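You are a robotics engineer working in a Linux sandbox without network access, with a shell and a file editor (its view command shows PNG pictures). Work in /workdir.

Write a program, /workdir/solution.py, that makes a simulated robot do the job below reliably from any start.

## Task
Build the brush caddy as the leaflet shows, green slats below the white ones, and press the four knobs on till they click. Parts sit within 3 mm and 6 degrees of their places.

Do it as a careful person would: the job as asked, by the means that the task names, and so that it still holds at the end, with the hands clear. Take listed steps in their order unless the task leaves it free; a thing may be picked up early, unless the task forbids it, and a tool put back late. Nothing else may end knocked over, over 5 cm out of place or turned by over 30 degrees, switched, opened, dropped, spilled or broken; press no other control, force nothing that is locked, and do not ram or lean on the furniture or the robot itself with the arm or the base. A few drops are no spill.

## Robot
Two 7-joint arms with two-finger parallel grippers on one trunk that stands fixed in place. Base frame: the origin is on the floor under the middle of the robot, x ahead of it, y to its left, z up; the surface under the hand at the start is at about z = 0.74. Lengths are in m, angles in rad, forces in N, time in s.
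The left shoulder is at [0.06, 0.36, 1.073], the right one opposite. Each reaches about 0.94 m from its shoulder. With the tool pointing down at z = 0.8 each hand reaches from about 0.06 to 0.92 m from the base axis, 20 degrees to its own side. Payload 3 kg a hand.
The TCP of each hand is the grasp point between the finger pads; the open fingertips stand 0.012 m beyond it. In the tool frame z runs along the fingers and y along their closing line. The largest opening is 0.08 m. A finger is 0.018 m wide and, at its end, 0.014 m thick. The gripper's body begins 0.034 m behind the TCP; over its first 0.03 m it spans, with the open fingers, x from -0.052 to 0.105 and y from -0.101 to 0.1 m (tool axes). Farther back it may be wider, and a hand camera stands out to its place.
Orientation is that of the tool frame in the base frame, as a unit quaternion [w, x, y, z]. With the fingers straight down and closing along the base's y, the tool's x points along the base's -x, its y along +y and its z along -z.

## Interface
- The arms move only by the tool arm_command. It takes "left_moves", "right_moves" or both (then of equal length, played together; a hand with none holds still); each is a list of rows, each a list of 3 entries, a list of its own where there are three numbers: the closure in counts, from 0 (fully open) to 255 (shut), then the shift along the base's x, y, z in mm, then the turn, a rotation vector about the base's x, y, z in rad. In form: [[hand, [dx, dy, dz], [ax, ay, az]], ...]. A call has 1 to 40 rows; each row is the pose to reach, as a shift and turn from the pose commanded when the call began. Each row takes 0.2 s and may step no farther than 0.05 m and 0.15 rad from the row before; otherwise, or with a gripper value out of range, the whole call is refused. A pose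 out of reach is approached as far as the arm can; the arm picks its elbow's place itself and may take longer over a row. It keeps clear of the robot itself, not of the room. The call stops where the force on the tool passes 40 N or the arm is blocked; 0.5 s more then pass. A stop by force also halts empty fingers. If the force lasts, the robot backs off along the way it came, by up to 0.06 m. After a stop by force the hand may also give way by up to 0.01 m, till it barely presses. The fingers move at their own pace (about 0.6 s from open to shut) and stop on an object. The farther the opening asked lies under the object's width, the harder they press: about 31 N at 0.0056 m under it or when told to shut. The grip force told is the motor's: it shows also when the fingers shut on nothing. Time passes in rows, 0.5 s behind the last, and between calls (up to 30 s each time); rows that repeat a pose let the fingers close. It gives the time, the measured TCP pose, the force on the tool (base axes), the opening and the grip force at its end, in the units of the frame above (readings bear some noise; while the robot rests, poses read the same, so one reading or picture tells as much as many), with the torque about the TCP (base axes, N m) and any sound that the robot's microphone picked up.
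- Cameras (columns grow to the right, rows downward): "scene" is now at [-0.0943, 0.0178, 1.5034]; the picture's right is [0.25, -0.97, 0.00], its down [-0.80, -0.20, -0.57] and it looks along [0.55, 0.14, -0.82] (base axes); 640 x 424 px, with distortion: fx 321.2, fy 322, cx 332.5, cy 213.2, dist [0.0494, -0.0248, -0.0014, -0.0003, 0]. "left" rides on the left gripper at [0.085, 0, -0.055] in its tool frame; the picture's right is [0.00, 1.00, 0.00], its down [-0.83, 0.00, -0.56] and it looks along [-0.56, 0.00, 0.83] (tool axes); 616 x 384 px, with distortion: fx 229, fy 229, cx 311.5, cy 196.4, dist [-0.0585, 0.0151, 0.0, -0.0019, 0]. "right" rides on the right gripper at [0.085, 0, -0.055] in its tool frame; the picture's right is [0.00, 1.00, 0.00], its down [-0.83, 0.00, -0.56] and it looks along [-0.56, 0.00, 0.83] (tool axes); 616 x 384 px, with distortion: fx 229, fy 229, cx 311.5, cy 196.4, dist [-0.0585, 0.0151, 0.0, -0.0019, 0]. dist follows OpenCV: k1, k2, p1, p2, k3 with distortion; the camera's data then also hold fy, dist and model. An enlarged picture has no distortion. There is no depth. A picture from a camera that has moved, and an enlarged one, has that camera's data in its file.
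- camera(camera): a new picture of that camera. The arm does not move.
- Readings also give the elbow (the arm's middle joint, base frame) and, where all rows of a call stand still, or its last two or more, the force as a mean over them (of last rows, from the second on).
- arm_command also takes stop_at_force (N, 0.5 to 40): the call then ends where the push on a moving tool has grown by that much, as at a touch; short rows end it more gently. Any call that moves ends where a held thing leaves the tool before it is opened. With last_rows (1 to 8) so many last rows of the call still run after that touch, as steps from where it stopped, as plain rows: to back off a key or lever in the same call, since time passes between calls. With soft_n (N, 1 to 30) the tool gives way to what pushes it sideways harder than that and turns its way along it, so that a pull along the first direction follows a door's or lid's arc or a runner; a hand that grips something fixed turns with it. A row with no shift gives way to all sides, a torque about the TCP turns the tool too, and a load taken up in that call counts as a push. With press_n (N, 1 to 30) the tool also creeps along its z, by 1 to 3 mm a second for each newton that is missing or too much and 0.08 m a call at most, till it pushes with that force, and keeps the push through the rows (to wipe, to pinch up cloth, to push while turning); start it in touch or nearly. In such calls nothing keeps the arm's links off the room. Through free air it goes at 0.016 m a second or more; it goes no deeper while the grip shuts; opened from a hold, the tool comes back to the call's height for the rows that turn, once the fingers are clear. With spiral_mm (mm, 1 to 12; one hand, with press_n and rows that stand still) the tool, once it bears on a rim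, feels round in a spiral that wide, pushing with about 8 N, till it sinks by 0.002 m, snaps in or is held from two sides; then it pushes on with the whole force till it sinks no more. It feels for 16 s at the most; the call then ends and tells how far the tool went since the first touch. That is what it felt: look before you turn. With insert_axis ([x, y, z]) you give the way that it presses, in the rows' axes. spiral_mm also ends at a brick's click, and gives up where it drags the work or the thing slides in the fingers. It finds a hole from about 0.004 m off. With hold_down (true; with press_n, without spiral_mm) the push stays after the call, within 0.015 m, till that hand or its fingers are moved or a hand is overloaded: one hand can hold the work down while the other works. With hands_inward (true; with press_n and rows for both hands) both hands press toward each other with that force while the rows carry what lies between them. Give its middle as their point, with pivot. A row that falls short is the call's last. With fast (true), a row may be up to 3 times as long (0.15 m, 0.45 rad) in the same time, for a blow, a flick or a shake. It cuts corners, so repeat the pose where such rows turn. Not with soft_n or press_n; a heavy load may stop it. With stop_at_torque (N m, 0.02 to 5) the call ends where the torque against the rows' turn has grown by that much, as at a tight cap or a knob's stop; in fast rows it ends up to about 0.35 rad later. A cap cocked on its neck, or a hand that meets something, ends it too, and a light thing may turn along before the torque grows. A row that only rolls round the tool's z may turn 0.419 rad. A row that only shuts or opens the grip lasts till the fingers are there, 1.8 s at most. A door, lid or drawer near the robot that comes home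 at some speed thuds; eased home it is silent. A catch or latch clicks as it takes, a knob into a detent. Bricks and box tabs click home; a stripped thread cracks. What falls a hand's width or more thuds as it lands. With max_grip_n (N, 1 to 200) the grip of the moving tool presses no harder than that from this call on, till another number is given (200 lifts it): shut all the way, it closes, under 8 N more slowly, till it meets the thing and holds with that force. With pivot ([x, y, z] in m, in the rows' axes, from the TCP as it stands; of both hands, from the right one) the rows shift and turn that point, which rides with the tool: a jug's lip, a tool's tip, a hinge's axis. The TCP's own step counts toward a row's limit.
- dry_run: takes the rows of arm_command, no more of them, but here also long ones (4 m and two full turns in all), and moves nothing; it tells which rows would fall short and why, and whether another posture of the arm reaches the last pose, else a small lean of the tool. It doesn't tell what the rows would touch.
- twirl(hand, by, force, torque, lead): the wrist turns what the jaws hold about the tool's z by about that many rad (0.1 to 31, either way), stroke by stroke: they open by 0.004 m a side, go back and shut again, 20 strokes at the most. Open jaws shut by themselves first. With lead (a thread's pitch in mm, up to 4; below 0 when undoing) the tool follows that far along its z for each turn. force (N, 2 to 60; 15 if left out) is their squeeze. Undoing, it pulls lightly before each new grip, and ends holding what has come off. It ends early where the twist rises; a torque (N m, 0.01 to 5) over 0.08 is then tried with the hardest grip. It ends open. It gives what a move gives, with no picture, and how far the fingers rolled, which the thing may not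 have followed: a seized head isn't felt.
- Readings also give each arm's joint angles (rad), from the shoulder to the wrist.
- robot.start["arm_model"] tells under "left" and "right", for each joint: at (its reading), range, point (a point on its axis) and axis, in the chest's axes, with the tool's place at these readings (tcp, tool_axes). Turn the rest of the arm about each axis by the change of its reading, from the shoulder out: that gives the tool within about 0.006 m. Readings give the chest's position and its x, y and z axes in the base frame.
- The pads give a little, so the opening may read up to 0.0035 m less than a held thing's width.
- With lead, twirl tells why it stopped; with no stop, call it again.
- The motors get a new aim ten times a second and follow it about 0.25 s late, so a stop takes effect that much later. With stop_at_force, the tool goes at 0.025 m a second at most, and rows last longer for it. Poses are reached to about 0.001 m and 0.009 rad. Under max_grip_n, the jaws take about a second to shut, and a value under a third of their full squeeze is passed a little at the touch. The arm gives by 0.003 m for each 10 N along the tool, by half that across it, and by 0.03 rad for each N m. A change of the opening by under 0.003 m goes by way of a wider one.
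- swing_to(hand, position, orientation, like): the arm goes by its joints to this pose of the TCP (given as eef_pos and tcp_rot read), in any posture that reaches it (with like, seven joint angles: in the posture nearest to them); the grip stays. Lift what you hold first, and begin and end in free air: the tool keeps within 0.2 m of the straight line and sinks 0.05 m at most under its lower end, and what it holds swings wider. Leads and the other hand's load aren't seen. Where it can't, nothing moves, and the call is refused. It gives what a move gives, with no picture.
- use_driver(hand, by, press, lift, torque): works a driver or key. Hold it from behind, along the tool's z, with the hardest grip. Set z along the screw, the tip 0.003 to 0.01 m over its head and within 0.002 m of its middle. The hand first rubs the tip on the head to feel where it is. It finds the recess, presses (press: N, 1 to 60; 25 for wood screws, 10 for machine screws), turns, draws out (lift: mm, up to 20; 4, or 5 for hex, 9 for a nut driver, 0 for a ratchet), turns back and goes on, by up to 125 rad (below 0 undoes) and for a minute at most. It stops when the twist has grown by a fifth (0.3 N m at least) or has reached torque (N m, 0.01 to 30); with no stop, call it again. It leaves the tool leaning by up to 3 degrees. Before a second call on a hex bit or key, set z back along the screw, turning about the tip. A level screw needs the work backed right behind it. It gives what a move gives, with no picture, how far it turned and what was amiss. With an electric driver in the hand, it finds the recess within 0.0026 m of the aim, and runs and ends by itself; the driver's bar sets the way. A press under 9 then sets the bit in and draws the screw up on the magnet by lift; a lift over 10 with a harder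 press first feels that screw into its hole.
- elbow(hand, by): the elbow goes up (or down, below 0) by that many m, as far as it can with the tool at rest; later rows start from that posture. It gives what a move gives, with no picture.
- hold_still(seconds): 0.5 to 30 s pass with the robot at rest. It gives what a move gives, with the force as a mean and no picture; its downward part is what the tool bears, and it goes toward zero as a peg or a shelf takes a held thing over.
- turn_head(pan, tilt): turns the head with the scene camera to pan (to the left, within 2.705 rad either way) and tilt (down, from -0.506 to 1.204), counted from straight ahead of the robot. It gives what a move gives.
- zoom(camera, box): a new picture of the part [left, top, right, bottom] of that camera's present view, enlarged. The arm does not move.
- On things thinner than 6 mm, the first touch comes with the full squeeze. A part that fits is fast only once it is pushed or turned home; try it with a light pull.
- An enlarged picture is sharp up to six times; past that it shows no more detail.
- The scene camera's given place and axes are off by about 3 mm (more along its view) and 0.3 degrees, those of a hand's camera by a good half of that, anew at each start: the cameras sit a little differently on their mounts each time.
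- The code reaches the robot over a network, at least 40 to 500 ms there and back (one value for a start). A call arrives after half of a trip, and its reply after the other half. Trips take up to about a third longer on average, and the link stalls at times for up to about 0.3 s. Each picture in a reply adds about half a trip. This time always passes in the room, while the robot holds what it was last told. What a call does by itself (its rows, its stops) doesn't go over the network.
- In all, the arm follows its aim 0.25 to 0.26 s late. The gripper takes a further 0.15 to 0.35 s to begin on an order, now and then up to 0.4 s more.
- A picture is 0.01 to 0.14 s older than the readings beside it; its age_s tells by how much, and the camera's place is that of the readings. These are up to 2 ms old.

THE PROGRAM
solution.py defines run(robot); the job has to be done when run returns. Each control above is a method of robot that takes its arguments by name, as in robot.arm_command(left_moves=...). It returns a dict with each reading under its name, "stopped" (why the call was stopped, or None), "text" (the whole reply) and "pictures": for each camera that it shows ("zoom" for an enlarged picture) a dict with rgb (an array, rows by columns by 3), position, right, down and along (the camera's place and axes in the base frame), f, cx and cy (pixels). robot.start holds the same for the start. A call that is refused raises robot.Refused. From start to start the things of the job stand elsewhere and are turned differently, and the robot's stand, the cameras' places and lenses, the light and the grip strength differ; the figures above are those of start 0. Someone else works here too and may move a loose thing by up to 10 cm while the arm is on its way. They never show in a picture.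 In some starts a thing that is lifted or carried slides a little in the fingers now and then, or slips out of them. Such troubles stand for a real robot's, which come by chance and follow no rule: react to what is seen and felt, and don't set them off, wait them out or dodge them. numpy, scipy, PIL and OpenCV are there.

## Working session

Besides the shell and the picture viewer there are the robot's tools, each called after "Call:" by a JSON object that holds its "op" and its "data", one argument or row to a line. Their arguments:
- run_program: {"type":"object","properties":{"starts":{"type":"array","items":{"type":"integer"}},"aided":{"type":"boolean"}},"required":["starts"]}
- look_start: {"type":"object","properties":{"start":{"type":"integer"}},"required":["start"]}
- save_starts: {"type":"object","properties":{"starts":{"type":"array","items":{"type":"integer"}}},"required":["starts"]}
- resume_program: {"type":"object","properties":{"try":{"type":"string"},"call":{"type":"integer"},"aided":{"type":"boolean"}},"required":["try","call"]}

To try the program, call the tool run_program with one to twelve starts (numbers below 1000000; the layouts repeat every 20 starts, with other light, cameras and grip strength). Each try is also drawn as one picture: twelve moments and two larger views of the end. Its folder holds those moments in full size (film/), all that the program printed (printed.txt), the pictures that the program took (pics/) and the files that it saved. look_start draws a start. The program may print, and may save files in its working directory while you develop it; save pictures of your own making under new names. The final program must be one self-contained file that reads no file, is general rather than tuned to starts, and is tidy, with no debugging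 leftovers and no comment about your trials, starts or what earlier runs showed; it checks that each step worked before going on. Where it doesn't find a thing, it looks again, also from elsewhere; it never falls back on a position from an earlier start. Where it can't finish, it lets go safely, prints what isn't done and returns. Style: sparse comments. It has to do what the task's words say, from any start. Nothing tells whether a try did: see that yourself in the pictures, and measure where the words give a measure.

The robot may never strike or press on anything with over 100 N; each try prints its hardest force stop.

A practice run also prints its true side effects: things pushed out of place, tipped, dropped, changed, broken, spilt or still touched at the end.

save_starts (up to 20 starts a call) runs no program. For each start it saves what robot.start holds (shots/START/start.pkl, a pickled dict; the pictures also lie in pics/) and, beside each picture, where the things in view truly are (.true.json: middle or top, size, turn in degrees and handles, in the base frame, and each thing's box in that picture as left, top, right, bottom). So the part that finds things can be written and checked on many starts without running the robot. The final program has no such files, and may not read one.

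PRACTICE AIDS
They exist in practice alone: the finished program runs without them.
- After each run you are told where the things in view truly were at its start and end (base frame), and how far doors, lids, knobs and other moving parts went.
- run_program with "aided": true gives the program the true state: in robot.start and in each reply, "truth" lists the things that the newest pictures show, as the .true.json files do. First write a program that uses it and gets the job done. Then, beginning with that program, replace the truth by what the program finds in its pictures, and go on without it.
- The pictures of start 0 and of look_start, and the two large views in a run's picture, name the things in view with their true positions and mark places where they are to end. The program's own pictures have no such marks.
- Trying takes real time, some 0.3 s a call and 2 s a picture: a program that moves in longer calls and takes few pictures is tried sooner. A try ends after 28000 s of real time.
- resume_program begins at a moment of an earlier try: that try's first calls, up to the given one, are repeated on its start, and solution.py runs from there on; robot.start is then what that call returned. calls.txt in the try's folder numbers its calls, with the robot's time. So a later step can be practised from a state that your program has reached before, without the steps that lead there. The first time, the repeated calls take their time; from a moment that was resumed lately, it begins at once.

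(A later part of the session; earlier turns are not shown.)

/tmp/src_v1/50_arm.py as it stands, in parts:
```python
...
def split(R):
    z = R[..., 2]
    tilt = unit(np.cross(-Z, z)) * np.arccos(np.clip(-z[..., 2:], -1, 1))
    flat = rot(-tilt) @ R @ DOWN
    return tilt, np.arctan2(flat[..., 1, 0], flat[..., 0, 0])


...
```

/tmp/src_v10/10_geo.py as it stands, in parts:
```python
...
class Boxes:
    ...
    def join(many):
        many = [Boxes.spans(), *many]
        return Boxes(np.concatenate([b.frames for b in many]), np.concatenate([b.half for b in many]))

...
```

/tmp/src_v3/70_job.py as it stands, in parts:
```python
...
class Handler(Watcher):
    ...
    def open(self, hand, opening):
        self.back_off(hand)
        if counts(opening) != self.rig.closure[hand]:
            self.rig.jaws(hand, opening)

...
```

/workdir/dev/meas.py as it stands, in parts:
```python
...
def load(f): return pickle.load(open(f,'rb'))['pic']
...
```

```bash
cd /workdir; cat src/60_plan.py src/20_models.py
```

```text
# ---------------------------------------------------------------- grips and plans

SPARE = 3.5 * MM
BERTH = 18 * MM
NEVER = 1e6


class Grips:
    """All ways to hold a shape: tool frames in its frame. Grips of one kind differ only by a symmetry."""

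    def __init__(self, shape, ways):
        T, width, cost = map(np.array, zip(*ways))
        n = len(shape.same)
        self.shape, self.ways, self.kinds = shape, ways, len(T)
        self.T = (shape.same[:, None] @ T).reshape(-1, 4, 4)
        self.width, self.cost = np.tile(width * MM, n), np.tile(cost, n).astype(float)
        self.kind = np.tile(np.arange(len(T)), n)
        self.give = np.zeros(len(self.T))

    @staticmethod
    def fitting(shape, ways):
        return Grips(shape, [w for w in ways if gripper(w[1] * MM + 2 * SPARE).at(w[0]).gap(shape.hull) > 2 * MM])

    def besides(self, T):
        """These grips with, as the first, one that a hand already has."""
        grips = Grips(self.shape, [(T, self.width[self.nearest(T)] / MM, 0), *self.ways])
        grips.give[grips.kind == 0] = 1.5 * MM
        return grips

    def nearest(self, T):
        return (np.abs(self.T - T)[:, :3] * [1, 1, 1, 20]).sum((1, 2)).argmin()

    def beside(self, k, others):
        """Clearance between a hand at grip k and a second one that comes to one of the other grips."""
        backs = frame([[0, 0, 0], [0, 0, -0.03]])
        first = Boxes.join([gripper(self.width[k] + 2 * SPARE).at(self.T[k] @ back) for back in backs])
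        gap = np.zeros(len(others))
        for w in np.unique(self.width[others]):
            some = self.width[others] == w
            gap[some] = gripper(w + 2 * SPARE).at(self.T[others[some]] @ backs[:, None]).gap(first, 0.015).min(0)
        return gap


def way(basis, x, z, lean, width, cost):
    """A grip from above, closing along y, in the given basis of the part's frame."""
    return basis @ frame([x * MM, 0, z * MM]) @ turn(Y, lean) @ frame(R=DOWN), width, cost + (lean / 25) ** 2


def tips(lean):
    return 12 * np.cos(lean * DEG) + 8 * abs(np.sin(lean * DEG)) + 2


def board_grips(shape, basis, reach, height, pitch):
    offsets = np.linspace(-reach, reach, 2 * round(reach / pitch) + 1)
    ways = [way(basis, x, height / 2 - 4, lean, 12, (x / 35) ** 2) for x in offsets for lean in range(-30, 31, 10)]
    ways += [way(basis, s * (reach + out), height / 2 - 7, s * lean, 12, out / 2)
             for s in (-1, 1) for out in (4, 10) for lean in (0, 15, 40, 50, 60, 68) if out < lean]
    ways += [way(basis, s * (reach + 6), height / 2 - 4, s * lean, 12, (reach / 35) ** 2 + 2) for s in (-1, 1) for lean in (-15, 0)]
    ways += [way(basis @ turn(X, 90), x, tips(lean) - 6, lean, height, (x / 55) ** 2)
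             for x in offsets for lean in range(-40, 41, 10)]
    return Grips.fitting(shape, ways)


def post_grips():
    ways = [way(turn(Z, yaw), 0, 35.5, lean, 30, 0) for yaw in range(0, 360, 90) for lean in range(-30, 31, 15)]
    ways += [way(turn(Z, yaw), 0, z, lean, 30, cost - (lean / 25) ** 2) for yaw in range(0, 360, 90) for z in (30, 10)
             for lean, cost in ((45, 4), (-45, 4), (60, 5), (-60, 5), (90, 3), (-90, 3))]
    return Grips.fitting(POST, ways)


def handle_grips():
    ways = [way(np.eye(4), x, 146, lean, 12, (x / 12) ** 2) for x in range(-30, 31, 15) for lean in range(-30, 31, 15)]
    ways += [way(shifted(turn(X, side), 143.7 * MM * Z), x, tips(lean) - 6, lean, 16.5, 3)
             for side in (90, -90) for x in (-22, 0, 22) for lean in range(-30, 31, 15)]
    return Grips.fitting(HANDLE, ways)


def knob_grips():
    """Grips for an upright knob, grips that also take it from lying on its side, and any others."""
    ways = [way(np.eye(4), 0, tips(lean) - 9, lean, 24, 0) for lean in range(-42, 43, 14)]
    ways += [way(np.eye(4), s * 4, tips(lean) - 9, s * lean, 24, 1) for s in (-1, 1) for lean in (42, 49, 56)]
    ways += [way(turn(Y, s * lean), 0, 5, 0, 24, 3 + lean / 30) for s in (-1, 1) for lean in range(68, 181, 15)]
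    return Grips(KNOB, ways)


GRIPS = {POST: post_grips(), HANDLE: handle_grips(), RAIL: board_grips(RAIL, turn(X, 90), 60, 30, 10),
         LONG: board_grips(LONG, np.eye(4), 64, 35, 11), SHORT: board_grips(SHORT, np.eye(4), 31, 35, 10),
         KNOB: knob_grips()}


def rests_from(shape, G):
    """How a part that is held so can be left on the table; a knob that cannot be stood up is laid on its side."""
    rests = [rest @ S for rest, _ in shape.rests for S in shape.same[:1 if shape is KNOB else None]]
    others = [turn(Y, lean) @ frame(R=DOWN) @ G for lean in sorted(range(-20, 46, 5), key=abs)]
    other = min(others, key=lambda T: round(abs(T[2, 2]), 2) * (shape is KNOB))
    return [T for T in rests if (T @ inv(G))[2, 2] < (-0.5 if shape is KNOB else -0.3)] or [shape.resting(other)]


class Slot:
    """A part's place in the floor's frame. entry: how far it slides in; slack: how far it may slide by itself."""

    def __init__(self, shape, colour, place, yaw, entry, slack):
        self.shape, self.colour, self.thing = shape, colour, None
        self.T = frame(np.array(place) * MM) @ turn(Z, yaw)
        self.entry, self.slack = entry * MM, slack * MM

    def holds(self, thing, floor):
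        misses = [apart(floor.T @ self.T, T) for T in thing.T @ thing.shape.same]
        return (thing.shape, thing.colour) == (self.shape, self.colour) and any(d < 2.5 * MM and a < 8 * DEG for d, a in misses)

    def __str__(self):
        return str(Thing(self.shape, self.colour, None))


def leaflet_steps():
    corners = [(-PEG_X, -PEG_Y, 0), (PEG_X, -PEG_Y, 90), (PEG_X, PEG_Y, 180), (-PEG_X, PEG_Y, 270)]

    def slats(colour, z):
        return [Slot(shape, colour, (s * x, s * y, z), yaw, POST_TOP - z + 21, POST_TOP - z - 8)
                for shape, x, y, yaw in ((LONG, 0, PEG_Y, 0), (SHORT, PEG_X, 0, 90)) for s in (-1, 1)]

    return [[Slot(POST, "wood", (x, y, DECK + 42.5), yaw, 106, 12) for x, y, yaw in corners],
            slats("green", DECK + 21), slats("white", DECK + 63),
            [Slot(HANDLE, "wood", (0, 0, 1.5), 0, POST_TOP, 1)],
            [Slot(RAIL, "green", (s * PEG_X, 0, POST_TOP + 6), 90, 21, 3) for s in (-1, 1)],
            [Slot(KNOB, "white", (x, y, POST_TOP + 21), 0, 9, 0) for x, y, _ in corners]]


def tight(gap, least, ample):
    return np.where(gap < least, NEVER, 3 * ramp(gap, ample, least) ** 2)


def obstacles(things, without=()):
    return Boxes.join([hulls(things, without), BASES])


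def clearance(tools, opening, room):
    """Free distance round the hand at each pose, the body being given a wider berth than the fingers."""
    body = Boxes.join([WRIST, LENS]).grown(2 * MM).at(tools)
    jaws = fingers(opening).at(tools)
    gap = np.minimum(body.gap(room, 0.01), jaws.gap(room, 0.01))
    gap = np.minimum(gap, body.lowest() - TABLE)
    return np.where(jaws.lowest() < TABLE + 0.8 * MM, -1, gap)


def strain(arm, tools, room):
    """What it costs an arm to be at each pose."""
    if not len(tools):
        return np.zeros(0)
    q, play = arm.solve(tools)
    across = ramp(tools[:, 1, 3] * -np.sign(arm.points[0, 1]), 0.15, 0.5) + 2 * ramp(q[:, 0], 1.05, 1.18) * ramp(q[:, 1], 0.3, 0.5)
    return tight(play, 0.1, 0.4) + tight(limb_room(arm.limbs(q), room), 0, 0.02) + 4 * across


def access(grips, T, room, spare):
    """What it costs to come to each grip on a part at T from straight above."""
    tools = T @ grips.T
    cost = grips.cost + NEVER * (tools[:, 2, 2] > -0.3)
    for w in np.unique(grips.width):
        some = np.flatnonzero((grips.width == w) & (cost < NEVER))
        if len(some):
            column = shifted(tools[some], np.array([0, 0.02, 0.05, 0.1])[:, None, None] * Z)
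            cost[some] += tight(clearance(column, w + 2 * spare, room).min(0) + grips.give[some], 1.2 * MM, 8 * MM)
    return cost


def reached(arms, cost, tools, room, rise):
    some = np.flatnonzero(cost < NEVER)
    out = {h: cost.copy() for h in HANDS}
    for h in HANDS:
        out[h][some] += np.maximum(*(strain(arms[h], shifted(tools[some], Z * up), room) for up in (0, rise)))
    return out


def covers(upper, thing):
    gaps = thing.shape.hull.at(shifted(thing.T, np.outer((0, 0.01, 0.02, 0.04), Z))).gap(upper.hull())
    return upper is not thing and upper.shape in GRIPS and gaps.min() < min(gaps[0], 0) - 4 * MM


def perches(thing, things):
    """Whether a part lies on top of a rack, which a drag would take along."""
    return not rack_of(thing, things) and any(t.shape is RACK and covers(thing, t) for t in things)


def pick_costs(arms, thing, things):
    """For each hand, the cost of taking the thing by each grip."""
    grips, room = GRIPS[thing.shape], obstacles(things, [thing])
    pinned = any(covers(t, thing) for t in things)
    return reached(arms, access(grips, thing.T, room, SPARE) + NEVER * pinned, thing.T @ grips.T, room, 0.1)


class Seating:
    """The cost of putting a part into a slot by each grip, and how far above its seat it is then let go."""

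    def __init__(self, arms, grips, slot, floor, things, doubt):
        self.grips, self.slot, room = grips, slot, obstacles(things)
        shorts = np.array([s for s in (0, 3, 6, 10, 14, 19, 24, 32, 42, 52) if s * MM <= slot.slack]) * MM
        costs = np.array([access(self.grips, shifted(floor.T @ slot.T, s * Z), room, 3 * MM) + s / (8 * MM) for s in shorts])
        self.short = shorts[costs.argmin(0)]
        tools = floor.T @ slot.T @ self.grips.T
        self.cost = {h: c + doubt(h, tools) for h, c in reached(arms, costs.min(0), tools, room, slot.entry + 0.03).items()}
        up = slot.shape.same[:, 2, 2]
        self.upending = 25 * (np.outer(up, up) < 0) * (slot.shape is POST)
        self.ends = {h: (c.reshape(-1, grips.kinds) + self.upending[..., None]).min(1).ravel() for h, c in self.cost.items()}

    def grip_like(self, hand, k):
        """The best grip for seating that differs from grip k only by a symmetry of the part."""
        side, kind = divmod(k, self.grips.kinds)
        return (self.cost[hand][kind::self.grips.kinds] + self.upending[side]).argmin() * self.grips.kinds + kind


def meeting(arms, shape, held, things, hazard=None):
    """For pairs of grips, one for each hand: the cost of passing the part between them, and its pose then."""
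    left, right = held["left"], held["right"]
    middle = (left + right)[:, :3, 3] / 2
    across = unit((left - right)[:, :3, 3] - 0.2 * (left - right)[:, :3, 2])
    ahead = unit(np.cross((left + right)[:, :3, 2] + 0.01 * left[:, :3, 0], across))
    basis = inv(frame(middle, np.stack([ahead, across, np.cross(ahead, across)], -1)))
    spots = itertools.product((0.28, 0.35, 0.42, 0.5), (-0.2, -0.1, 0, 0.1, 0.2), (0.9, 0.95, 1.0)) if hazard else [(0.42, 0, 1.0)]
    grid = np.array([(*p, yaw, pitch) for p in spots for yaw in (-20, 0, 20) for pitch in (0, 20, 40)])
    T = frame(grid[:, :3], Rotation.from_euler("ZY", grid[:, 3:], degrees=True).as_matrix())[:, None] @ basis
    room = obstacles(things)
    cost = np.abs(grid[:, 3:]).sum(1) / 80 + (grid[:, 2] - 0.9) * 8 + np.abs(grid[:, 1]) * 2 + (6 * hazard(grid) if hazard else 0)
    cost = cost[:, None] + tight(shape.hull.at(T).gap(room), 0.025, 0.03)
    limbs = {}
    for back, h in itertools.product((0.09, 0), HANDS):
        tools = (T @ held[h] @ frame([0, 0, -back])).reshape(-1, 4, 4)
        more = tight(gripper(0.05).at(tools).gap(room), 0.025, 0.03) + strain(arms[h], tools, room) / 2
        cost += more.reshape(cost.shape)
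        limbs[h] = arms[h].limbs(arms[h].solve(tools)[0])
    cost += tight(limb_gap(*limbs.values()), 0.01, 0.05).reshape(cost.shape)
    return cost.min(0), T[cost.argmin(0), np.arange(len(left))]


def passes(arms, grips, hand, starts, ends, things, many):
    """The likeliest passes from this hand to the other: their costs and the two grips."""
    usable, pairs = np.flatnonzero(ends < NEVER / 2), []
    for k in np.argsort(starts)[:30]:
        if starts[k] < NEVER / 2 and len(usable):
            cost = starts[k] + ends[usable] + tight(grips.beside(k, usable) + grips.give[k], 4 * MM, 12 * MM) + 6
            cost += 3 * ramp(grips.T[usable, :3, 2] @ grips.T[k, :3, 2], 0, -1)
            pairs += [(cost[j], k, usable[j]) for j in np.argsort(cost)[:many] if cost[j] < NEVER / 2]
    if not pairs:
        return []
    cost, k, j = map(np.array, zip(*sorted(pairs)[:80]))
    cost += meeting(arms, grips.shape, {hand: grips.T[k], OTHER[hand]: grips.T[j]}, things)[0]
    return sorted(p for p in zip(cost, k, j) if p[0] < NEVER / 2)


def relay(arms, grips, hand, starts, ends, things, depth):
    """The cheapest way from a grip of this hand to one that seats the part: its cost and each hand with its grip."""
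    other = OTHER[hand]
    k = (starts + ends[hand]).argmin()
    best = starts[k] + ends[hand][k], [(hand, k)]
    if depth and best[0] > starts.min() + ends[other].min() + 8:
        for cost, k, j in passes(arms, grips, hand, starts, ends[other], things, 8)[:1]:
            best = min(best, (cost, [(hand, k), (other, j)]))
    if depth > 1 and best[0] > NEVER / 2 > ends[hand].min():
        first = {}
        for cost, k, j in passes(arms, grips, hand, starts, grips.cost / 8, things, 40):
            first.setdefault(j, (cost, k))
        middle = np.array([first.get(j, (NEVER,))[0] for j in range(len(starts))])
        for cost, j, last in passes(arms, grips, other, middle, ends[hand], things, 8)[:1]:
            best = cost, [(hand, first[j][1]), (other, j), (hand, last)]
    return best


def cheapest(arms, grips, starts, seatings, things):
    """Of all ways from the given starts (thing, hand, cost by grip) into a slot: (cost, chain, thing, seating) or None."""
    bounds = [(costs.min() + min(e.min() for e in seating.ends.values()), thing, hand, costs, seating)
              for thing, hand, costs in starts for seating in seatings]
    best = None
    for depth in (1, 2):
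        for bound, thing, hand, costs, seating in sorted(bounds, key=lambda b: b[0]):
            if bound < (best[0] - 2 if best else NEVER / 2):
                cost, chain = relay(arms, grips, hand, costs, seating.ends, [t for t in things if t is not thing], depth)
                if cost < (best[0] if best else NEVER / 2):
                    best = cost, chain, thing, seating
        if best:
            return best
    return None

# ---------------------------------------------------------------- models (sizes in mm)

def mirror(axes, *spans):
    spans = [tuple(s) for s in spans]
    for axis in axes:
        k = "xyz".index(axis) * 2
        spans += [s[:k] + (-s[k + 1], -s[k]) + s[k + 2:] for s in spans]
    return spans


class Shape:
    """A union of boxes with sampled edges and faces. Fillers stand for rounded bits and carry no samples."""

    def __init__(self, name, solid, filler=(), hull=None, step=2.0, same=(), rests=(), cuts=(11,)):
        self.name = name
        self.solid = solid if isinstance(solid, Boxes) else Boxes.spans(*solid)
        self.body = Boxes.join([self.solid, Boxes.spans(*filler)])
        self.hull = self.section = Boxes.spans(*hull) if hull else self.body
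        self.same = np.array([np.eye(4), *same])
        self.tips = self.body.corners().reshape(-1, 3)
        self.middle = (self.tips.max(0) + self.tips.min(0)) / 2
        self.foot = np.array([0, 0, self.tips[:, 2].min()])
        self.radius = np.linalg.norm(self.tips - self.middle, axis=1).max()
        self.rests = [(self.resting(T), cut * MM) for T, cut in zip((np.eye(4), *rests), cuts)]
        self.sample(step * MM)

    def resting(self, T):
        return shifted(T, -Z * apply(T, self.tips)[:, 2].min())

    def sample(self, step):
        edges, faces = [], []
        eps = 0.05 * MM
        for T, half in zip(self.solid.frames, self.solid.half):
            axes, centre = T[:3, :3].T, T[:3, 3]

            def marks(k, pitch):
                n = max(1, round(2 * half[k] / pitch))
                return ((np.arange(n) + 0.5) / n * 2 - 1) * half[k]

            for k, su, sv in itertools.product(range(3), (-1, 1), (-1, 1)):
                u, v = (k + 1) % 3, (k + 2) % 3
                a, b = axes[u] * su, axes[v] * sv
                pitch = step * np.clip(np.sqrt(half[k] / (6 * step)), 0.6, 2.5)
                P = centre + a * half[u] + b * half[v] + marks(k, pitch)[:, None] * axes[k]
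                free = ~np.any([self.body.contain(P + eps * d) for d in (a + b, a - b, b - a)], 0)
                edges += [(p, axes[k], a, b) for p in P[free]]
            for k, s in itertools.product(range(3), (-1, 1)):
                u, v = (k + 1) % 3, (k + 2) % 3
                grid = np.array(list(itertools.product(marks(u, 3 * step), marks(v, 3 * step))))
                P = centre + s * half[k] * axes[k] + grid @ axes[[u, v]]
                area = 4 * half[u] * half[v] / len(P)
                faces += [(p, s * axes[k] * area) for p in P[~self.body.contain(P + eps * s * axes[k])]]
        self.edges, self.faces = np.array(edges), np.array(faces)

    def edges_from(self, eye):
        """Visible edge points with their direction and outward side, and which are on the outline."""
        P, D, A, B = self.edges.transpose(1, 0, 2)
        look = unit(eye - P)
        fa, fb = (A * look).sum(1), (B * look).sum(1)
        keep = (np.maximum(fa, fb) > 0.05) & (np.abs((D * look).sum(1)) < 0.97)
        keep[keep] = ~self.body.hide((P + 0.05 * MM * (A + B))[keep], eye)
        out = unit(np.cross(D, look))
        out *= np.sign((out * (A + B)).sum(1))[:, None]
        outline = np.minimum(fa, fb) < 0
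        outline[keep] &= ~self.body.hide((P + 1.5 * MM * out)[keep], eye, beyond=True)
        return P[keep], D[keep], out[keep], outline[keep]

    def faces_from(self, eye):
        """Visible surface points, their normals and the area that each stands for."""
        P, N = self.faces.transpose(1, 0, 2)
        area = (N * unit(eye - P)).sum(1)
        keep = area > 0
        keep[keep] = ~self.body.hide((P + 0.05 * MM * unit(N))[keep], eye)
        return P[keep], unit(N[keep]), area[keep]


def circle(radius, height, n=48):
    a = np.arange(n) * 2 * np.pi / n
    return np.column_stack([radius * np.cos(a), radius * np.sin(a), np.full(n, height)]) * MM


class Lathe(Shape):
    """A round, bulging part of rings (radius, height), with a bore in its underside."""

    def __init__(self, name, rings, bore):
        r, z = np.transpose(rings)
        core, full = ([(-w, w, -w, w, z[0], z[-1])] for w in (0.7 * r.max(), r.max()))
        super().__init__(name, core, hull=full, step=1.5, same=[turn(Z, a) for a in range(15, 360, 15)])
        self.rings, self.bore = np.concatenate([circle(*ring) for ring in rings]), circle(bore, z[0], 24)
        self.tips = self.rings[::6]

    def edges_from(self, eye):
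        look = unit(eye)
        u = unit(np.cross(look, [0.6, 0.5, 0.1]))
        flat = (self.rings - eye) @ np.column_stack([u, np.cross(look, u)]) / ((eye - self.rings) @ look)[:, None]
        loops = [self.rings[cv2.convexHull((flat / MM).astype(np.float32), returnPoints=False)[:, 0]]]
        loops += [self.bore] * int(unit(eye - self.foot)[2] < -0.3)
        parts = []
        for loop in loops:
            P, D = (loop + np.roll(loop, 1, 0)) / 2, unit(loop - np.roll(loop, 1, 0))
            out = unit(np.cross(D, eye - P))
            side = np.sign((out * (P - loop.mean(0))).sum(1, keepdims=True)) * (-1 if loop is self.bore else 1)
            parts.append((P, D, out * side, np.ones(len(P), bool)))
        return tuple(map(np.concatenate, zip(*parts)))


def slat(name, body, end):
    return Shape(name, [(-body, body, -6, 6, -17.4, 17.4), *mirror("x", (body, end, -3.1, 3.1, -19.4, 19.4))],
                 filler=mirror("xz", (body + 2, end - 2, -1.3, 1.3, 19.4, 21)),
                 hull=[(-body, body, -6, 6, -17.4, 17.4), *mirror("x", (body, end, -3.1, 3.1, -21, 21))],
                 same=FLIPS, rests=[turn(X, 90)], cuts=(33, 11))


FLIPS = [turn(X, 180), turn(Y, 180), turn(Z, 180)]
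PEG_X, PEG_Y, DECK, POST_TOP = 92, 58, 12, 97
FLOOR = Shape("floor", mirror("y", (-107, 107, 7, 73, 0, DECK)) + mirror("x", (31, 107, -7, 7, 0, DECK))
              + mirror("xy", (PEG_X - 5, PEG_X + 5, PEG_Y - 5, PEG_Y + 5, DECK, 107.5)),
              filler=mirror("xy", (PEG_X - 3, PEG_X + 3, PEG_Y - 3, PEG_Y + 3, 107.5, 118)),
              hull=[(-107, 107, -73, 73, 0, DECK)]
              + mirror("xy", (PEG_X - 5, PEG_X + 5, PEG_Y - 5, PEG_Y + 5, DECK, 118)),
              step=2.5, same=[turn(Z, 180)])
POST = Shape("post", [(*s, -42.5, 42.5) for s in (
    (-15, -5.8, -15, 15), (-5.8, 15, -15, -5.8), (-5.8, -3.7, 5.8, 15), (5.8, 15, -5.8, -3.7),
    (-3.7, 5.8, 5.8, 8), (5.8, 8, -3.7, 8), (3.7, 15, 8, 15), (8, 15, 3.7, 8))],
    hull=[(-15, 15, -15, 15, -42.5, 42.5)], same=[turn(unit(X + Y), 180)], rests=[turn(X, 90), turn(Y, 90)],
    cuts=(80, 28, 28))
LONG = slat("long slat", 76, 82.7)
SHORT = slat("short slat", 42, 48.6)
HANDLE = Shape("handle board", [(-84.5, 84.5, -6, 6, 12, 95), (-30, 30, -6, 6, 0, 12), (-65, 65, -6, 6, 95, 110.5),
                                (-40, 40, -6, 6, 135.5, 152), *mirror("x", (43, 65, -6, 6, 110.5, 127))],
               filler=mirror("x", (40, 62, -6, 6, 127, 146), (30, 43, -6, 6, 110.5, 135.5)),
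               hull=[(-84.5, 84.5, -6, 6, 12, 95), (-30, 30, -6, 6, 0, 12), (-65, 65, -6, 6, 95, 110.5),
                     (-62, 62, -6, 6, 135.5, 152), *mirror("x", (34, 65, -6, 6, 110.5, 135.5))],
               step=2.5, same=[turn(Z, 180)], rests=[turn(X, 90)], cuts=(80, 11))
RAIL = Shape("top rail", [(-52, 52, -15, 15, -6, 6), *mirror("x", (64, 73, -15, 15, -6, 6)),
                          *mirror("xy", (52, 64, 6, 15, -6, 6))],
             hull=[(-73, 73, -15, 15, -6, 6)], same=FLIPS, rests=[turn(X, 90)], cuts=(11, 28))
KNOB = Lathe("knob", [(9, -9), (12, -3), (12, 3), (9.7, 8), (6, 11)], 3.3)
RACK = Shape("rack", [(-88, 88, -29.5, 29.5, 0, 7), *mirror("x", (76, 88, -29.5, 29.5, 7, 19), (30, 62, -29.5, 29.5, 7, 19)),
                      (-16, 16, -29.5, 29.5, 7, 19)], step=3, same=[turn(Z, 180)])
RACK.section = Boxes.spans((-88, 88, -29.5, 29.5, 0, 19))
HOLDER = Shape("holder", [*mirror("y", (-69.5, 69.5, 7, 21.5, 0, 17)), *mirror("x", (31, 69.5, -7, 7, 0, 17))],
               step=3, same=[turn(Z, 180)])
LEAFLET = Shape("leaflet", Boxes.spans((0, 2, -211, 211, 0, 303)).at(turn(Y, 30)), step=6)
LEAFLET.section = Boxes.spans((5, 115, -211, 211, 0, 20))
LEAFLET.hull = Boxes.join([Boxes.spans((-2, 90, -211, 211, 0, 308)).at(turn(Y, 30)),
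                           Boxes.spans((90, 210, -211, 211, 0, 150))])

PARTS = [(POST, "wood", 4), (LONG, "green", 2), (SHORT, "green", 2), (LONG, "white", 2), (SHORT, "white", 2),
         (HANDLE, "wood", 1), (RAIL, "green", 2), (KNOB, "white", 4)]
SETTING = [(LEAFLET, "card", 1), (FLOOR, "wood", 1), (RACK, "wood", 2)]

BASES = Boxes.spans(*mirror("y", (-100, 135, 260, 460, 700, 900), (-50, 135, 240, 480, 900, 1150)))
WRIST = Boxes.spans((-21, 21, -102, 102, -52, -34), (-26, 26, -104, 104, -75, -52), (-32, 32, -104, 104, -110, -75),
                    (-52, -27, -17, 17, -80, -43), (-45, 45, -45, 45, -300, -108), (-43, 43, -95, 95, -152, -108))
LENS = Boxes.spans((74, 110, -14, 14, -82, -48), (28, 78, -6, 6, -98, -68))
CAMERA = frame([0.085, 0, -0.055], np.array([[0, 1, 0], [-0.8264, 0, -0.5631], [-0.5631, 0, 0.8264]]).T)


def fingers(opening):
    w = opening / 2 / MM
    return Boxes.spans(*mirror("y", (-9, 9, w, w + 14, -7, 9), (-7, 7, w, w + 14, 9, 12),
                               (-10, 10, w + 4, w + 20, -16, -7), (-10.5, 10.5, w + 10, w + 25, -34, -16)))


def gripper(opening):
    return Boxes.join([WRIST, LENS, fingers(opening)])


class Thing:
    fit = 1.0

    def __init__(self, shape, colour, T):
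        self.shape, self.colour, self.T = shape, colour, T

    def hull(self):
        return self.shape.hull.at(self.T)

    def centre(self):
        return apply(self.T, self.shape.middle[None])[0]

    def __str__(self):
        return f"{self.colour} {self.shape.name}" if self.shape in (LONG, SHORT) else self.shape.name


def hulls(things, without=()):
    return Boxes.join([t.hull() for t in things if t not in without])
```

```bash
cd /workdir; export OMP_NUM_THREADS=1; cat > /tmp/tl.py <<'E'
import sys,json,glob,os
import numpy as np
d=sys.argv[1]; a,b=int(sys.argv[2]),int(sys.argv[3])
L=[l.split() for l in open(d+'/calls.txt')]
pics={int(os.path.basename(f).split('_')[0]):f for f in glob.glob(d+'/pics/*.json')}
out=[]
for l in L[a-1:b]:
    n=int(l[0]); s=f"{l[0]}:{l[1]}:{l[3][:5]}"+(' '.join(l[4:]))
    if n in pics:
        j=json.load(open(pics[n])); s+=" "+str(np.round(j['position'],2).tolist())+"\n"
    out.append(s)
print(' '.join(out))
E
cat runs/030_start139/pics/004_zoom.json; python3 /tmp/tl.py runs/030_start139 50 330
```

```text
50:101.6:swing 51:102.8:hold_ 52:102.9:zoom 53:105.9:swing [0.47, 0.08, 1.16]
 54:107.1:hold_ 55:107.2:zoom 56:110.1:swing [0.41, 0.08, 0.96]
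 57:111.2:hold_ 58:111.3:zoom 59:114.2:swing 60:115.3:hold_ [0.59, 0.12, 0.96]
 61:115.4:zoom 62:127.9:swing 63:129.3:arm_c [0.53, 0.11, 1.16]
 64:131.7:swing 65:132.8:hold_ 66:132.9:zoom 67:135.7:swing [0.42, 0.07, 1.02]
 68:136.8:hold_ 69:136.8:zoom 70:141.4:arm_c [0.25, 0.13, 1.0]
 71:142.5:hold_ 72:142.7:zoom 73:144.1:arm_c 74:146.1:arm_c [0.28, -0.05, 1.02]
 75:147.9:swing 76:150.3:swing 77:151.4:hold_ 78:151.5:zoom 79:154.8:arm_c 80:155.9:hold_ [0.39, -0.33, 0.94]
 81:156.0:zoom 82:158.6:arm_c 83:162.8:arm_c 84:170.2:arm_c [0.38, -0.23, 0.94]
 85:172.2:arm_c 86:175.4:arm_c 87:176.5:hold_ [0.38, -0.23, 0.89]
 88:176.6:zoom 89:179.4:arm_c 90:181.7:swing 91:182.8:hold_ 92:183.0:zoom 93:185.4:zoom 94:190.0:arm_c [0.37, 0.01, 1.03]
 95:191.1:hold_ 96:191.2:zoom 97:192.5:arm_c 98:194.6:arm_c [0.38, 0.01, 1.02]
 99:196.2:swing 100:200.0:swing 101:201.1:hold_ 102:201.2:zoom 103:203.0:arm_c 104:204.1:hold_ 105:204.2:zoom 106:205.4:arm_c [0.37, 0.01, 0.97]
 107:209.6:arm_c 108:217.5:arm_c 109:219.0:arm_c 110:222.2:arm_c 111:223.4:hold_ [0.35, -0.46, 0.94]
 112:223.5:zoom [0.35, -0.46, 0.94]
 113:229.7:arm_c 114:232.6:swing 115:233.7:hold_ 116:234.0:zoom [0.35, -0.46, 0.89]
 117:238.6:arm_c 118:239.7:hold_ 119:239.8:zoom 120:241.1:arm_c 121:243.1:arm_c 122:244.8:swing 123:247.1:swing [0.56, 0.08, 1.03]
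 124:250.4:swing 125:251.9:swing 126:253.0:hold_ [0.56, 0.08, 1.02]
 127:253.1:zoom 128:255.1:arm_c 129:256.2:hold_ 130:256.3:zoom 131:257.5:arm_c 132:261.5:arm_c 133:269.5:arm_c 134:270.7:arm_c [0.56, 0.07, 0.97]
 135:274.1:arm_c 136:275.2:hold_ 137:275.3:zoom 138:278.9:arm_c 139:281.1:swing [0.29, -0.19, 0.95]
 140:282.1:hold_ 141:282.2:zoom 142:286.8:arm_c [0.29, -0.19, 0.91]
 143:287.9:hold_ 144:288.0:zoom 145:289.3:arm_c 146:291.3:arm_c 147:294.4:swing 148:297.2:swing 149:298.4:arm_c 150:302.7:swing 151:303.8:hold_ [0.6, 0.19, 1.05]
 152:303.9:zoom 153:304.1:zoom 154:310.3:arm_c 155:311.4:hold_ [0.6, 0.19, 1.03]
 156:311.5:zoom 157:311.7:zoom 158:314.0:arm_c 159:315.2:arm_c 160:316.4:arm_c 161:318.6:arm_c 162:321.3:swing 163:324.3:swing [0.6, 0.19, 0.98]
 164:326.9:swing 165:328.3:swing 166:329.4:hold_ 167:329.5:zoom [0.4, -0.02, 0.94]
 168:332.8:arm_c 169:333.9:hold_ 170:334.0:zoom 171:337.0:arm_c [0.4, -0.02, 0.89]
 172:340.6:arm_c 173:343.0:arm_c 174:350.5:arm_c 175:352.0:arm_c 176:355.2:arm_c 177:356.3:hold_ 178:356.4:zoom 179:359.5:arm_c 180:362.1:swing [0.56, 0.06, 0.96]
 181:363.2:swing [0.43, -0.2, 0.95]
 182:364.3:hold_ 183:364.4:zoom 184:368.7:arm_c [0.56, 0.03, 0.96]
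 185:369.8:hold_ [0.43, -0.2, 0.95]
 186:369.9:zoom 187:371.2:arm_c 188:373.2:arm_c 189:375.6:swing 190:378.1:swing 191:379.4:swing 192:380.5:hold_ 193:380.6:zoom 194:384.0:arm_c 195:385.1:hold_ 196:385.2:zoom 197:386.8:arm_c [0.44, 0.26, 1.03]
 198:391.0:arm_c 199:397.3:arm_c 200:398.5:arm_c [0.44, 0.26, 1.02]
 201:400.9:arm_c 202:402.0:hold_ 203:402.1:zoom 204:411.3:arm_c 205:412.9:swing 206:415.4:swing 207:416.4:hold_ 208:416.6:zoom 209:420.9:arm_c [0.44, 0.26, 0.97]
 210:422.0:hold_ 211:422.1:zoom 212:423.0:arm_c 213:424.2:arm_c 214:426.2:arm_c 215:429.1:swing [0.32, 0.33, 0.91]
 216:433.1:swing 217:434.2:swing 218:435.4:arm_c [0.32, 0.33, 0.86]
 219:439.7:swing 220:440.8:hold_ 221:440.9:zoom 222:441.0:zoom 223:443.3:arm_c 224:444.4:hold_ 225:444.5:zoom 226:444.7:zoom [0.44, 0.17, 1.0]
 227:447.0:arm_c 228:448.2:arm_c 229:449.7:arm_c [0.44, 0.17, 0.97]
 230:452.7:arm_c 231:455.9:swing 232:458.2:swing 233:460.4:swing 234:461.5:hold_ 235:461.6:zoom 236:465.1:arm_c 237:466.1:hold_ [0.44, 0.17, 0.92]
 238:466.3:zoom 239:467.7:arm_c 240:471.9:arm_c 241:476.5:arm_c 242:478.0:arm_c [0.69, -0.08, 0.84]
 243:480.2:arm_c 244:481.3:hold_ 245:481.4:zoom 246:484.3:swing [0.69, -0.08, 0.79]
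 247:485.4:hold_ 248:485.4:zoom 249:492.1:swing 250:493.1:arm_c 251:495.7:swing 252:499.0:swing 253:500.1:hold_ 254:500.2:zoom 255:503.1:arm_c 256:504.9:arm_c [0.27, 0.07, 0.96]
 257:507.9:arm_c [0.46, -0.12, 0.94]
 258:509.3:arm_c 259:510.4:hold_ 260:510.5:zoom 261:512.2:arm_c [0.27, 0.07, 0.96]
 262:513.8:arm_c [0.45, -0.1, 0.91]
 263:515.0:arm_c 264:516.4:arm_c 265:517.5:hold_ 266:517.8:zoom 267:519.4:arm_c 268:521.1:arm_c 269:522.1:arm_c 270:523.5:arm_c 271:524.6:hold_ [0.6, 0.01, 0.95]
 272:524.7:zoom 273:526.0:arm_c 274:527.6:arm_c [0.6, 0.01, 0.92]
 275:528.6:arm_c 276:530.0:arm_c 277:531.1:hold_ 278:531.2:zoom 279:532.6:arm_c 280:534.1:arm_c 281:535.1:arm_c 282:536.5:arm_c [0.6, 0.01, 0.88]
 283:537.6:hold_ 284:537.7:zoom 285:539.0:arm_c [0.5, -0.18, 0.93]
 286:540.5:arm_c 287:541.5:arm_c 288:542.9:arm_c 289:544.0:hold_ 290:544.1:zoom 291:545.4:arm_c 292:547.1:arm_c [0.77, 0.34, 0.84]
 293:548.1:arm_c 294:549.6:arm_c 295:550.7:hold_ 296:551.0:zoom 297:553.2:arm_c 298:558.0:arm_c [0.8, 0.35, 0.81]
 299:559.3:swing 300:561.9:swing 301:562.9:hold_ 302:563.0:zoom 303:567.4:arm_c 304:568.5:hold_ [0.81, 0.35, 0.81]
 305:568.6:zoom 306:570.4:arm_c 307:573.0:arm_c 308:576.3:swing 309:579.7:swing 310:580.5:arm_c [0.81, 0.35, 0.81]
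 311:583.1:swing 312:584.2:hold_ 313:584.3:zoom 314:584.5:zoom 315:589.9:arm_c 316:591.0:hold_ 317:591.1:zoom [0.81, 0.35, 0.81]
 318:591.2:zoom 319:593.5:arm_c 320:594.7:arm_c 321:596.2:arm_c 322:598.2:arm_c 323:601.2:swing [0.81, 0.35, 0.81]
 324:603.1:swing 325:605.2:swing 326:607.4:swing 327:609.4:swing 328:610.5:hold_ 329:610.6:zoom [0.81, 0.35, 0.81]
 330:614.1:arm_ccat: runs/030_start139/pics/004_zoom.json: No such file or directory
```

```bash
cd /workdir; export OMP_NUM_THREADS=1; ls runs/030_start139/pics | head -12; cat runs/030_start139/pics/$(ls runs/030_start139/pics | grep json | sed -n 5p); echo; for s in 139 148 143 145; do echo == $s; awk '{printf "%s", ($4=="swing_to"?"S":($4=="hold_still"?"h":($4=="zoom"?"z":($4=="arm_command"?"a":"E")))); if (NR%100==0) print " " NR " " $2}' runs/030_start$s/calls.txt; echo; done; ls dev; cat dev/build.py
```

```text
000_left.json
000_left.png
000_right.json
000_right.png
000_scene.json
000_scene.png
005_zoom.json
005_zoom.png
008_zoom.json
008_zoom.png
012_zoom.json
012_zoom.png
{"position": [0.6189, 0.4196, 1.1695], "right": [-0.0017, 1.0, -0.0033], "down": [0.9778, 0.0023, 0.2097], "along": [0.2097, -0.0028, -0.9778], "f": 216.1, "cx": 308.7, "cy": 196.6, "age_s": 0.096}
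== 139
SShzShzShzShzSShzShzShzShzShzShzShzShzSSShzShzShzShzShzShzShzSaShzShzahzaaSShzahzaaaaahzaShzzahzaaSS 100 200.0
hzahzaaaaahzaShzahzaaSSSShzahzaaaaahzaShzahzaaSSaShzzahzzaaaaSSSShzahzaaaaaahzaSShzahzaaSSShzahzaaaa 200 398.5
ahzaSShzahzaaaSSSaShzzahzzaaaaSSShzahzaaaaahzShzSaSShzaaaahzaaaahzaaaahzaaaahzaaaahzaaaahzaaaahzaaSS 300 561.9
hzahzaaSSaShzzahzzaaaaSSSSShzahzaaaaaaahzaSShzaaaahzaaaahzaaaahzaSSaSShzahzaaSSaShzzahzzaaaaSSSSaShz 400 737.0
ahzaaaaahzShzSSaShzahzaaSSShzahzaaaaahzaSShzahzaaSShzahzaaaaahzSSaShzahzaaSSSaShzzahzzaaaaSSSShzahza 500 921.1
aaaahzaSShzaaaahzaSaSSShzahzaaSSSSaSShzzahzzaaaaSSShzahzaaaaaaahzaSShzahzaaSSShzSShzahzaaaaaaahzSaaa 600 1123.0
SSSShzShzShzShzSShzShzShzShzSaSShzahzaaSShzahzaaaahzaSSShzahzaaSShzahzaaaaahzSaShzahzaaSShzahzaaaaah 700 1294.4
zSaSShzahzaaSSShzahzaaaaahzSaShzahzaaSSSShzahzaaaaahzaSShzahzaaSSSShzahzaaaaahzSS
== 148
SShzShzShzShzSShzShzShzShzShzShzShzShzSSShzShzShzShzSaSShzahzaaSShzahzaaaaahzaShzShzahzaaSShzahzaaaa 100 191.1
aahzShzShzahzaaSSSShzahzaaaaaahzSSaSShzSSaShzahzaaSSShzahzaaaaahzSSaShzaahzaaSShzahzaaaaahzaSSShzahz 200 387.4
aaSSaaShzzahzzaaaaSSSShzahzaaaaaaahzaSShzahzaaSSaShzzahzzaaaaSShzahzaaaaaaahzShzSSaSShzahzaaSSSaShzz 300 578.8
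ahzzaaaaSSShzahzaaaaahzSShzaSShzahzaaSSShzahzaaaaaaahzaSahzahzaaSSSaShzzahzzaaaaSSSShzahzaaaaaaahzSS 400 765.5
aSShzahzaaSSaShzzahzzaaaaSSSSSShzahzaaaaahzaSShzahzaaSSaShzzahzzaaaaSSSShzahzaaaaahzaSShzahzaaSSShzS 500 943.3
ShzahzaaaaahzSaaaSSSShzShzShzShzSShzShzShzShzSaSShzahzaaSSSShzahzShzaaaaaahzSaSShzahzaaSSSShzahzaaaa 600 1121.8
aahzaSShzahzaaSSShzahzaaaaahzSSaSShzahzaaaSShzahzaaaaaaahzaSShzahzaaSShzahzaaaaahzaSShzSSShzShzShzSh 700 1280.8
zSShzShzShzShzShzShzShzShzSShzSSSSShzahzaaSSShzShzahzaaaaahzSS
== 143
SShzShzShzShzSShzShzShzShzShzShzShzShzSSShzShzShzShzaShzahzaaSShzahzaaaaahzSaShzShzahzaaSShzahzaaaaa 100 201.9
hzaShzShzahzaaSSShzahzaaaaahzSSaSShzSSaShzahzaaSSSShzahzaaaaahzSSaShzahzaaSSShzahzaaaaahzaSShzahzaaS 200 386.3
ShzahzaaaaahzSSaSShzahzaaSSaShzzahzzaaaaSSShzahzaaaaaaahzaSShzahzaaSSaShzzahzzaaaaSSSShzahzaaaaaaahz 300 574.6
SShzSSaShzahzaaSShzahzaaaaahzaSShzahzaaSSaShzzahzzaaaaSSSShzShzahzaaaaahzSaSShzahzaaSSaShzzahzzaaaaS 400 780.8
SSShzahzaaaaahzaSShzahzaaSSaShzzahzzaaaaSShzahzaaaaaaahzSSaShzahzaaSSShzSShzahzaaaaahzShzSaShzahzaaS 500 967.9
ShzahzaaaaaahzaSShzaaaahzaSSShzShzShzShzSShzShzShzShzaSSSaShzahzaaSSShzahzaaaaaahzaSShzzahzaaaSShzah 600 1140.0
zaaaaaaahzSSaSShzahzaaaSShzahzaaaaahzSSaShzahzaaaSSShzahzaaaaaaahzaSShzahzaaaSSSShzahzaaaaaaahzSS
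== 145
SShzShzShzShzSShzShzShzShzShzShzShzShzSSShzShzShzShzaShzahzaaSShzahzaaaaaahzSaShzShzahzaaSShzahzaaaa 100 216.2
aahzShzShzahzaaSSShzahzaaaaahzSSaSShzzahzaaSSShzahzaaaaaahzaShzahzaaSSShzahzaaaaahzSSaSSSSaahzahzaaa 200 424.0
aaaaaaShzzahzzaaaaESSSShzSShzSShzahzaaaaahzaSShzahzaaSShzahzaaaaaaahzaSShzaaaahzaaaahzaSSaShzaahzaaa 300 650.8
SaShzzahzzaaaaSSSSShzahzaaaaahzSShzaSShzahzaaSSSSaShzzahzzaaaaSSSShzahzaaaaaaahzSSaSShzahzaaSSSaShzz 400 850.2
ahzzaaaaSSShzShzSShzahzaaaaahzaSShzaaaahzaaaahzaaaahzaaaahzaaaahzaaaahzaaaahzaShzaaaahzaaShzahzaaSSS 500 1035.7
aSShzzahzzaaaaSSSShzahzaaaaaaahzaShzaaaahzaaaahzaaaahzaaaahzaaaahzaSSaSShzahzaaSSSaShzzahzzaaaaSSSSh 600 1215.7
zahzaaaaahzaSShzahzaaaSShzSShzahzaaaaaaahzSSaSShzahzaaaSShzahzaaaahzSSaSShzaaaSSShzShzShzShzSShzShzS 700 1408.3
hzShzSShzShzShzSaSSShzahzaaaaahzahzaaaahzSSaSShzahzaaaSSSShzahzaaaaahzSaSShzahzaaSSSShzahzaaaaahzaSS 800 1601.0
hzahzaaSShzahzaaaaahzaSShzahzaaaSShzShzahzaaaaahzSSS
build.py
cut.sh
e1.py
e10.py
e11.py
e12.py
e2.py
e3.py
e4.py
e5.py
e6.py
e7.py
e8.py
e9.py
gen.py
grid.py
hooks.py
lg.sh
lint.py
meas.py
resume.py
show.py
show2.py
sim.py
sim2.py
sim3.py
sim4.py
sub.py
t1.py
t10.py
t11.py
t12.py
t13.py
t14.py
t15.py
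t16.py
t17.py
t18.py
t19.py
t2.py
t20.py
t21.py
t22.py
t23.py
t24.py
t25.py
t26.py
t27.py
t28.py
t29.py
t3.py
t4.py
t5.py
t6.py
t7.py
t8.py
t9.py
tl.py
x_drop.py
x_handle.py
x_shove.py
x_swing.py
x_wedge.py
xlib.py
import sys,glob,re
src=''.join(open(f).read() for f in sorted(glob.glob('/workdir/src/*.py')))
if sys.argv[1:]==['final']:
    src=''.join(l for l in src.splitlines(True) if not l.lstrip().startswith(('note(','DEBUG')))
else:
    src+='\n\n'+open('/workdir/dev/hooks.py').read()+''.join('\n\n'+open(f).read() for f in sys.argv[1:])
open('/workdir/solution.py','w').write(src); compile(src,'solution.py','exec'); print(len(src.splitlines()),'lines')
```

```bash
cd /workdir; export OMP_NUM_THREADS=1; cp solution.py /tmp/solution_v10_final.py; cat dev/sim.py; cat dev/hooks.py; cat dev/lg.sh; sed -n 594,606p runs/030_start139/calls.txt; sed -n 510,522p runs/030_start148/calls.txt
```

```text
# kinematic dry run of the executive: python3 dev/sim.py S..  (S = 40..59); no pictures, no contacts
import sys,glob,pickle,time,traceback
exec(open('/workdir/dev/tl.py').read()); exec(compile(open('/workdir/src/70_job.py').read(),'70_job','exec'))
LOG=[]
def note(*a):
    LOG.append(f"{BOT.t:7.1f} "+' '.join(f'{x:.2f}' if isinstance(x,float) else str(x) for x in a))
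    if time.time()-t0>500: raise KeyError("cpu")
class Bot:
    class Refused(Exception): pass
    def __init__(s,start):
        s.start=start; s.t=0; s.r=dict(start); s.want=dict(left=0.012,right=0.012); s.arms=None
    def put(s,h,T,q=None):
        if q is None: q=s.arms[h].solve(T[None])[0][0]
        x,y,z,w=Rotation.from_matrix(T[:3,:3]).as_quat(); s.r.update({h+'_eef_pos':T[:3,3].copy(),h+'_tcp_rot':[w,x,y,z],h+'_joint angles':q})
    def reply(s,dt,stopped=None,**k): s.t+=dt+0.3; return dict(s.r,stopped=stopped,clock=s.t,heard=k.get('heard',''))
    def hold_still(s,seconds): return s.reply(seconds+0.5)
    def swing_to(s,hand,position,orientation,like):
        dq=np.abs(np.array(like)-s.r[hand+'_joint angles']).max()
        s.put(hand,frame(position,Rotation.from_quat(orientation[1:]+orientation[:1]).as_matrix()),np.array(like)); return s.reply(0.6+1.6*dq)
    def arm_command(s,**k):
        h=next(x for x in HANDS if x+'_moves' in k); rows=k[h+'_moves']; c,d,a=rows[-1]; T=qpose(s.r,h); stopped=None; heard=''
        assert len(rows)<=40
        d=np.array(d)*MM; caller=[f.name for f in traceback.extract_stack()]
        if k.get('stop_at_force')==3 and 'insert' not in caller: d[2]+=3.5*MM; stopped='touch'
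        if 'insert' in caller:
            if k.get('stop_at_force') in (8,22): d*=0; heard='snap'
        s.put(h,frame(T[:3,3]+d,rot(np.array(a))@T[:3,:3]))
        if s.arms[h].solve(qpose(s.r,h)[None])[1][0]<0: note('OUT OF REACH',caller[-5:])
        s.r[h+'_grip_width']=s.want[h] if c==255 else 0.08*(1-c/255)
        return s.reply(0.2*len(rows)+0.5,stopped,heard=heard)
class V: pass
Rig.picture=lambda self,hand,points=None:(self.settle(),setattr(BOT,'t',BOT.t+0.5),V())[2]
def best_fit(views,thing,things,axes,loose,tries): thing.T=tries[0][0]; return 0.9
def settle_on(views,thing,things,*a):
    if rng.random()<0.5 and not rack_of(thing,things) and thing.shape is not HANDLE: thing.T=shifted(thing.T,np.r_[rng.normal(0,0.3*MM,2),0])
    return 0.9
refine=calibrate=orient=find_grooves=lambda *a:None
agreement=lambda *a:0.9
Boxes_hide=Boxes.hide
support=lambda *a:(0.9,0.9)
class Scan:
    def __init__(s,v): pass
nearest=lambda v,P:[]
Watcher.register=lambda s,v:None
_close=Handler.close_on
def close_on(self,hand,thing,grip,width): BOT.want[hand]=width-0.5*MM; _close(self,hand,thing,grip,width)
Handler.close_on=close_on
_route=Mover.route
def route(self,hand,goal,*more):
    t=time.time(); r=_route(self,hand,goal,*more); ROUTES.append((time.time()-t,len(r) if r else 0))
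    if not r:
        note('  noroute',hand,goal[:3,3],[f.name for f in traceback.extract_stack()][-4:-1]); global FAIL
        FAIL=(self.rig.read.copy(),[(t.shape.name,t.colour,t.T) for t in self.things],{h:(self.things.index(t),G) for h,(t,G) in self.held.items()},hand,goal)
        pickle.dump(FAIL,open(f'/tmp/fail{S}.pkl','wb'))
    return r
Mover.route=route
if __name__=='__main__':
  for arg in sys.argv[1:]:
    S=int(arg)%20+40; rng=np.random.default_rng(int(arg)); LOG.clear(); ROUTES=[]; BOT=Bot(rec(S)['start']); t0=time.time()
    def identify(views,wanted,known):
        if known: return []
        th=load(S)
        if int(arg)>=60:
            for t in th:
                if t.shape is not RACK and not rack_of(t,th) and t.shape not in (HANDLE,HOLDER): t.T=shifted(t.T,np.r_[rng.normal(0,1*MM,2),0])
        return th
    job=Job(BOT); BOT.arms=job.arms
    try: job.build(); end='DONE'
    except Trouble as e: end='GAVE UP '+str(e)
    except Exception: end=traceback.format_exc()
    open(f'/tmp/sim{arg}.txt','w').write('\n'.join(LOG)); R=np.array(ROUTES); n=lambda w:sum(w in l for l in LOG)
    print(arg,end,f"t={BOT.t:.0f} cpu={time.time()-t0:.0f} routes {len(R)} max {R[:,0].max():.1f}s legs {R[:,1].mean():.1f} none {n('noroute')} trouble {n('TROUBLE')} meet {n('meeting')} drag {n('DRAG')} down {n('SET DOWN')} oor {n('OUT OF')}",flush=True)
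import pickle, sys, time, traceback
np.set_printoptions(precision=2, suppress=True, linewidth=200, legacy="1.25")
_J = []
_N = dict(calls=0, pics=0)
def note(*a):
    f = lambda x: f"{x:.2f}" if isinstance(x, float) else str(x)
    with open('log.txt', 'a') as o:
        o.write(f"{_J[0].rig.read['clock']:7.1f} c{_N['calls']} p{_N['pics']} " + ' '.join(map(f, a)) + '\n')
def delta(A, B):
    D = inv(A) @ B
    return f"d{(D[:3, 3] / MM).round(1)} r{(rotvec(D[:3, :3]) / DEG).round(1)}"
def state(job):
    idx = lambda t: job.things.index(t) if t in job.things else None
    return dict(things=[(t.shape.name, t.colour, t.T.copy()) for t in job.things], mounts=dict(job.rig.mounts), bias=dict(job.rig.bias),
                closure=dict(job.rig.closure), slots=[idx(s.thing) for st in job.steps for s in st], calls=_N['calls'],
                held={h: (idx(t), G) for h, (t, G) in job.held.items()},
                read={k: v for k, v in job.rig.read.items() if k not in ('pictures', 'truth')})
class _Spy:
    def __init__(s, robot):
        s.r, s.start, s.Refused = robot, robot.start, robot.Refused
    def __getattr__(s, k):
        def call(**kw):
            r = getattr(s.r, k)(**kw)
            _N['calls'] += 1
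            if k == 'zoom':
                _N['pics'] += 1
                p = dict(r['pictures']['zoom']); p['rgb'] = cv2.imencode('.jpg', p['rgb'], [1, 95])[1]
                with open('shots.pkl', 'ab') as o:
                    pickle.dump(dict(state(_J[0]), pic=p, hand=kw['camera'], n=_N['pics']), o)
            elif r.get('stopped') or r.get('heard'):
                note('   >', k, {a: b for a, b in kw.items() if 'moves' not in a}, (r.get('stopped') or '')[11:75], '|', r.get('heard'), [r.get(h + '_wrist_force') for h in HANDS if h + '_moves' in kw])
            with open('replies.txt', 'a') as o:
                o.write(f"#{_N['calls']} {k} {({a: (len(b) if 'moves' in a else b) for a, b in kw.items()})}\n{r['text']}\n")
            return r
        return call
_init = Job.__init__
def _spied(self, robot):
    _J[:] = [self]
    _init(self, _Spy(robot))
Job.__init__ = _spied
_run = run
def run(robot):
    try:
        _run(robot)
    except Exception:
        note("CRASH", traceback.format_exc()); print("CRASH", traceback.format_exc()[-300:])
#!/bin/bash
# dev/lg.sh RUN [pattern] : key events of a run's logs
for d in /workdir/runs/$1*; do echo "== $(basename $d)"; grep -E "${2:-TROUBLE|GAVE|CRASH|DONE|CLEAR|DRAG|SET DOWN|gone|found|missing|aimed [1-9]|thud|pressed}" $d/log.txt | cut -c1-${W:-170}; done
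594 1115.8 s arm_command
595 1116.9 s hold_still
596 1117.0 s zoom
597 1119.4 s swing_to
598 1120.6 s arm_command
599 1121.9 s arm_command
600 1123.0 s arm_command
601 1125.7 s swing_to
602 1127.1 s swing_to
603 1130.4 s swing_to
604 1132.4 s swing_to
605 1133.5 s hold_still
606 1133.7 s zoom
510 967.3 s arm_command
511 969.7 s arm_command
512 970.8 s hold_still
513 970.9 s zoom
514 973.4 s swing_to
515 974.7 s arm_command
516 975.8 s arm_command
517 976.9 s arm_command
518 979.6 s swing_to
519 980.9 s swing_to
520 984.2 s swing_to
521 986.2 s swing_to
522 987.3 s hold_still
```

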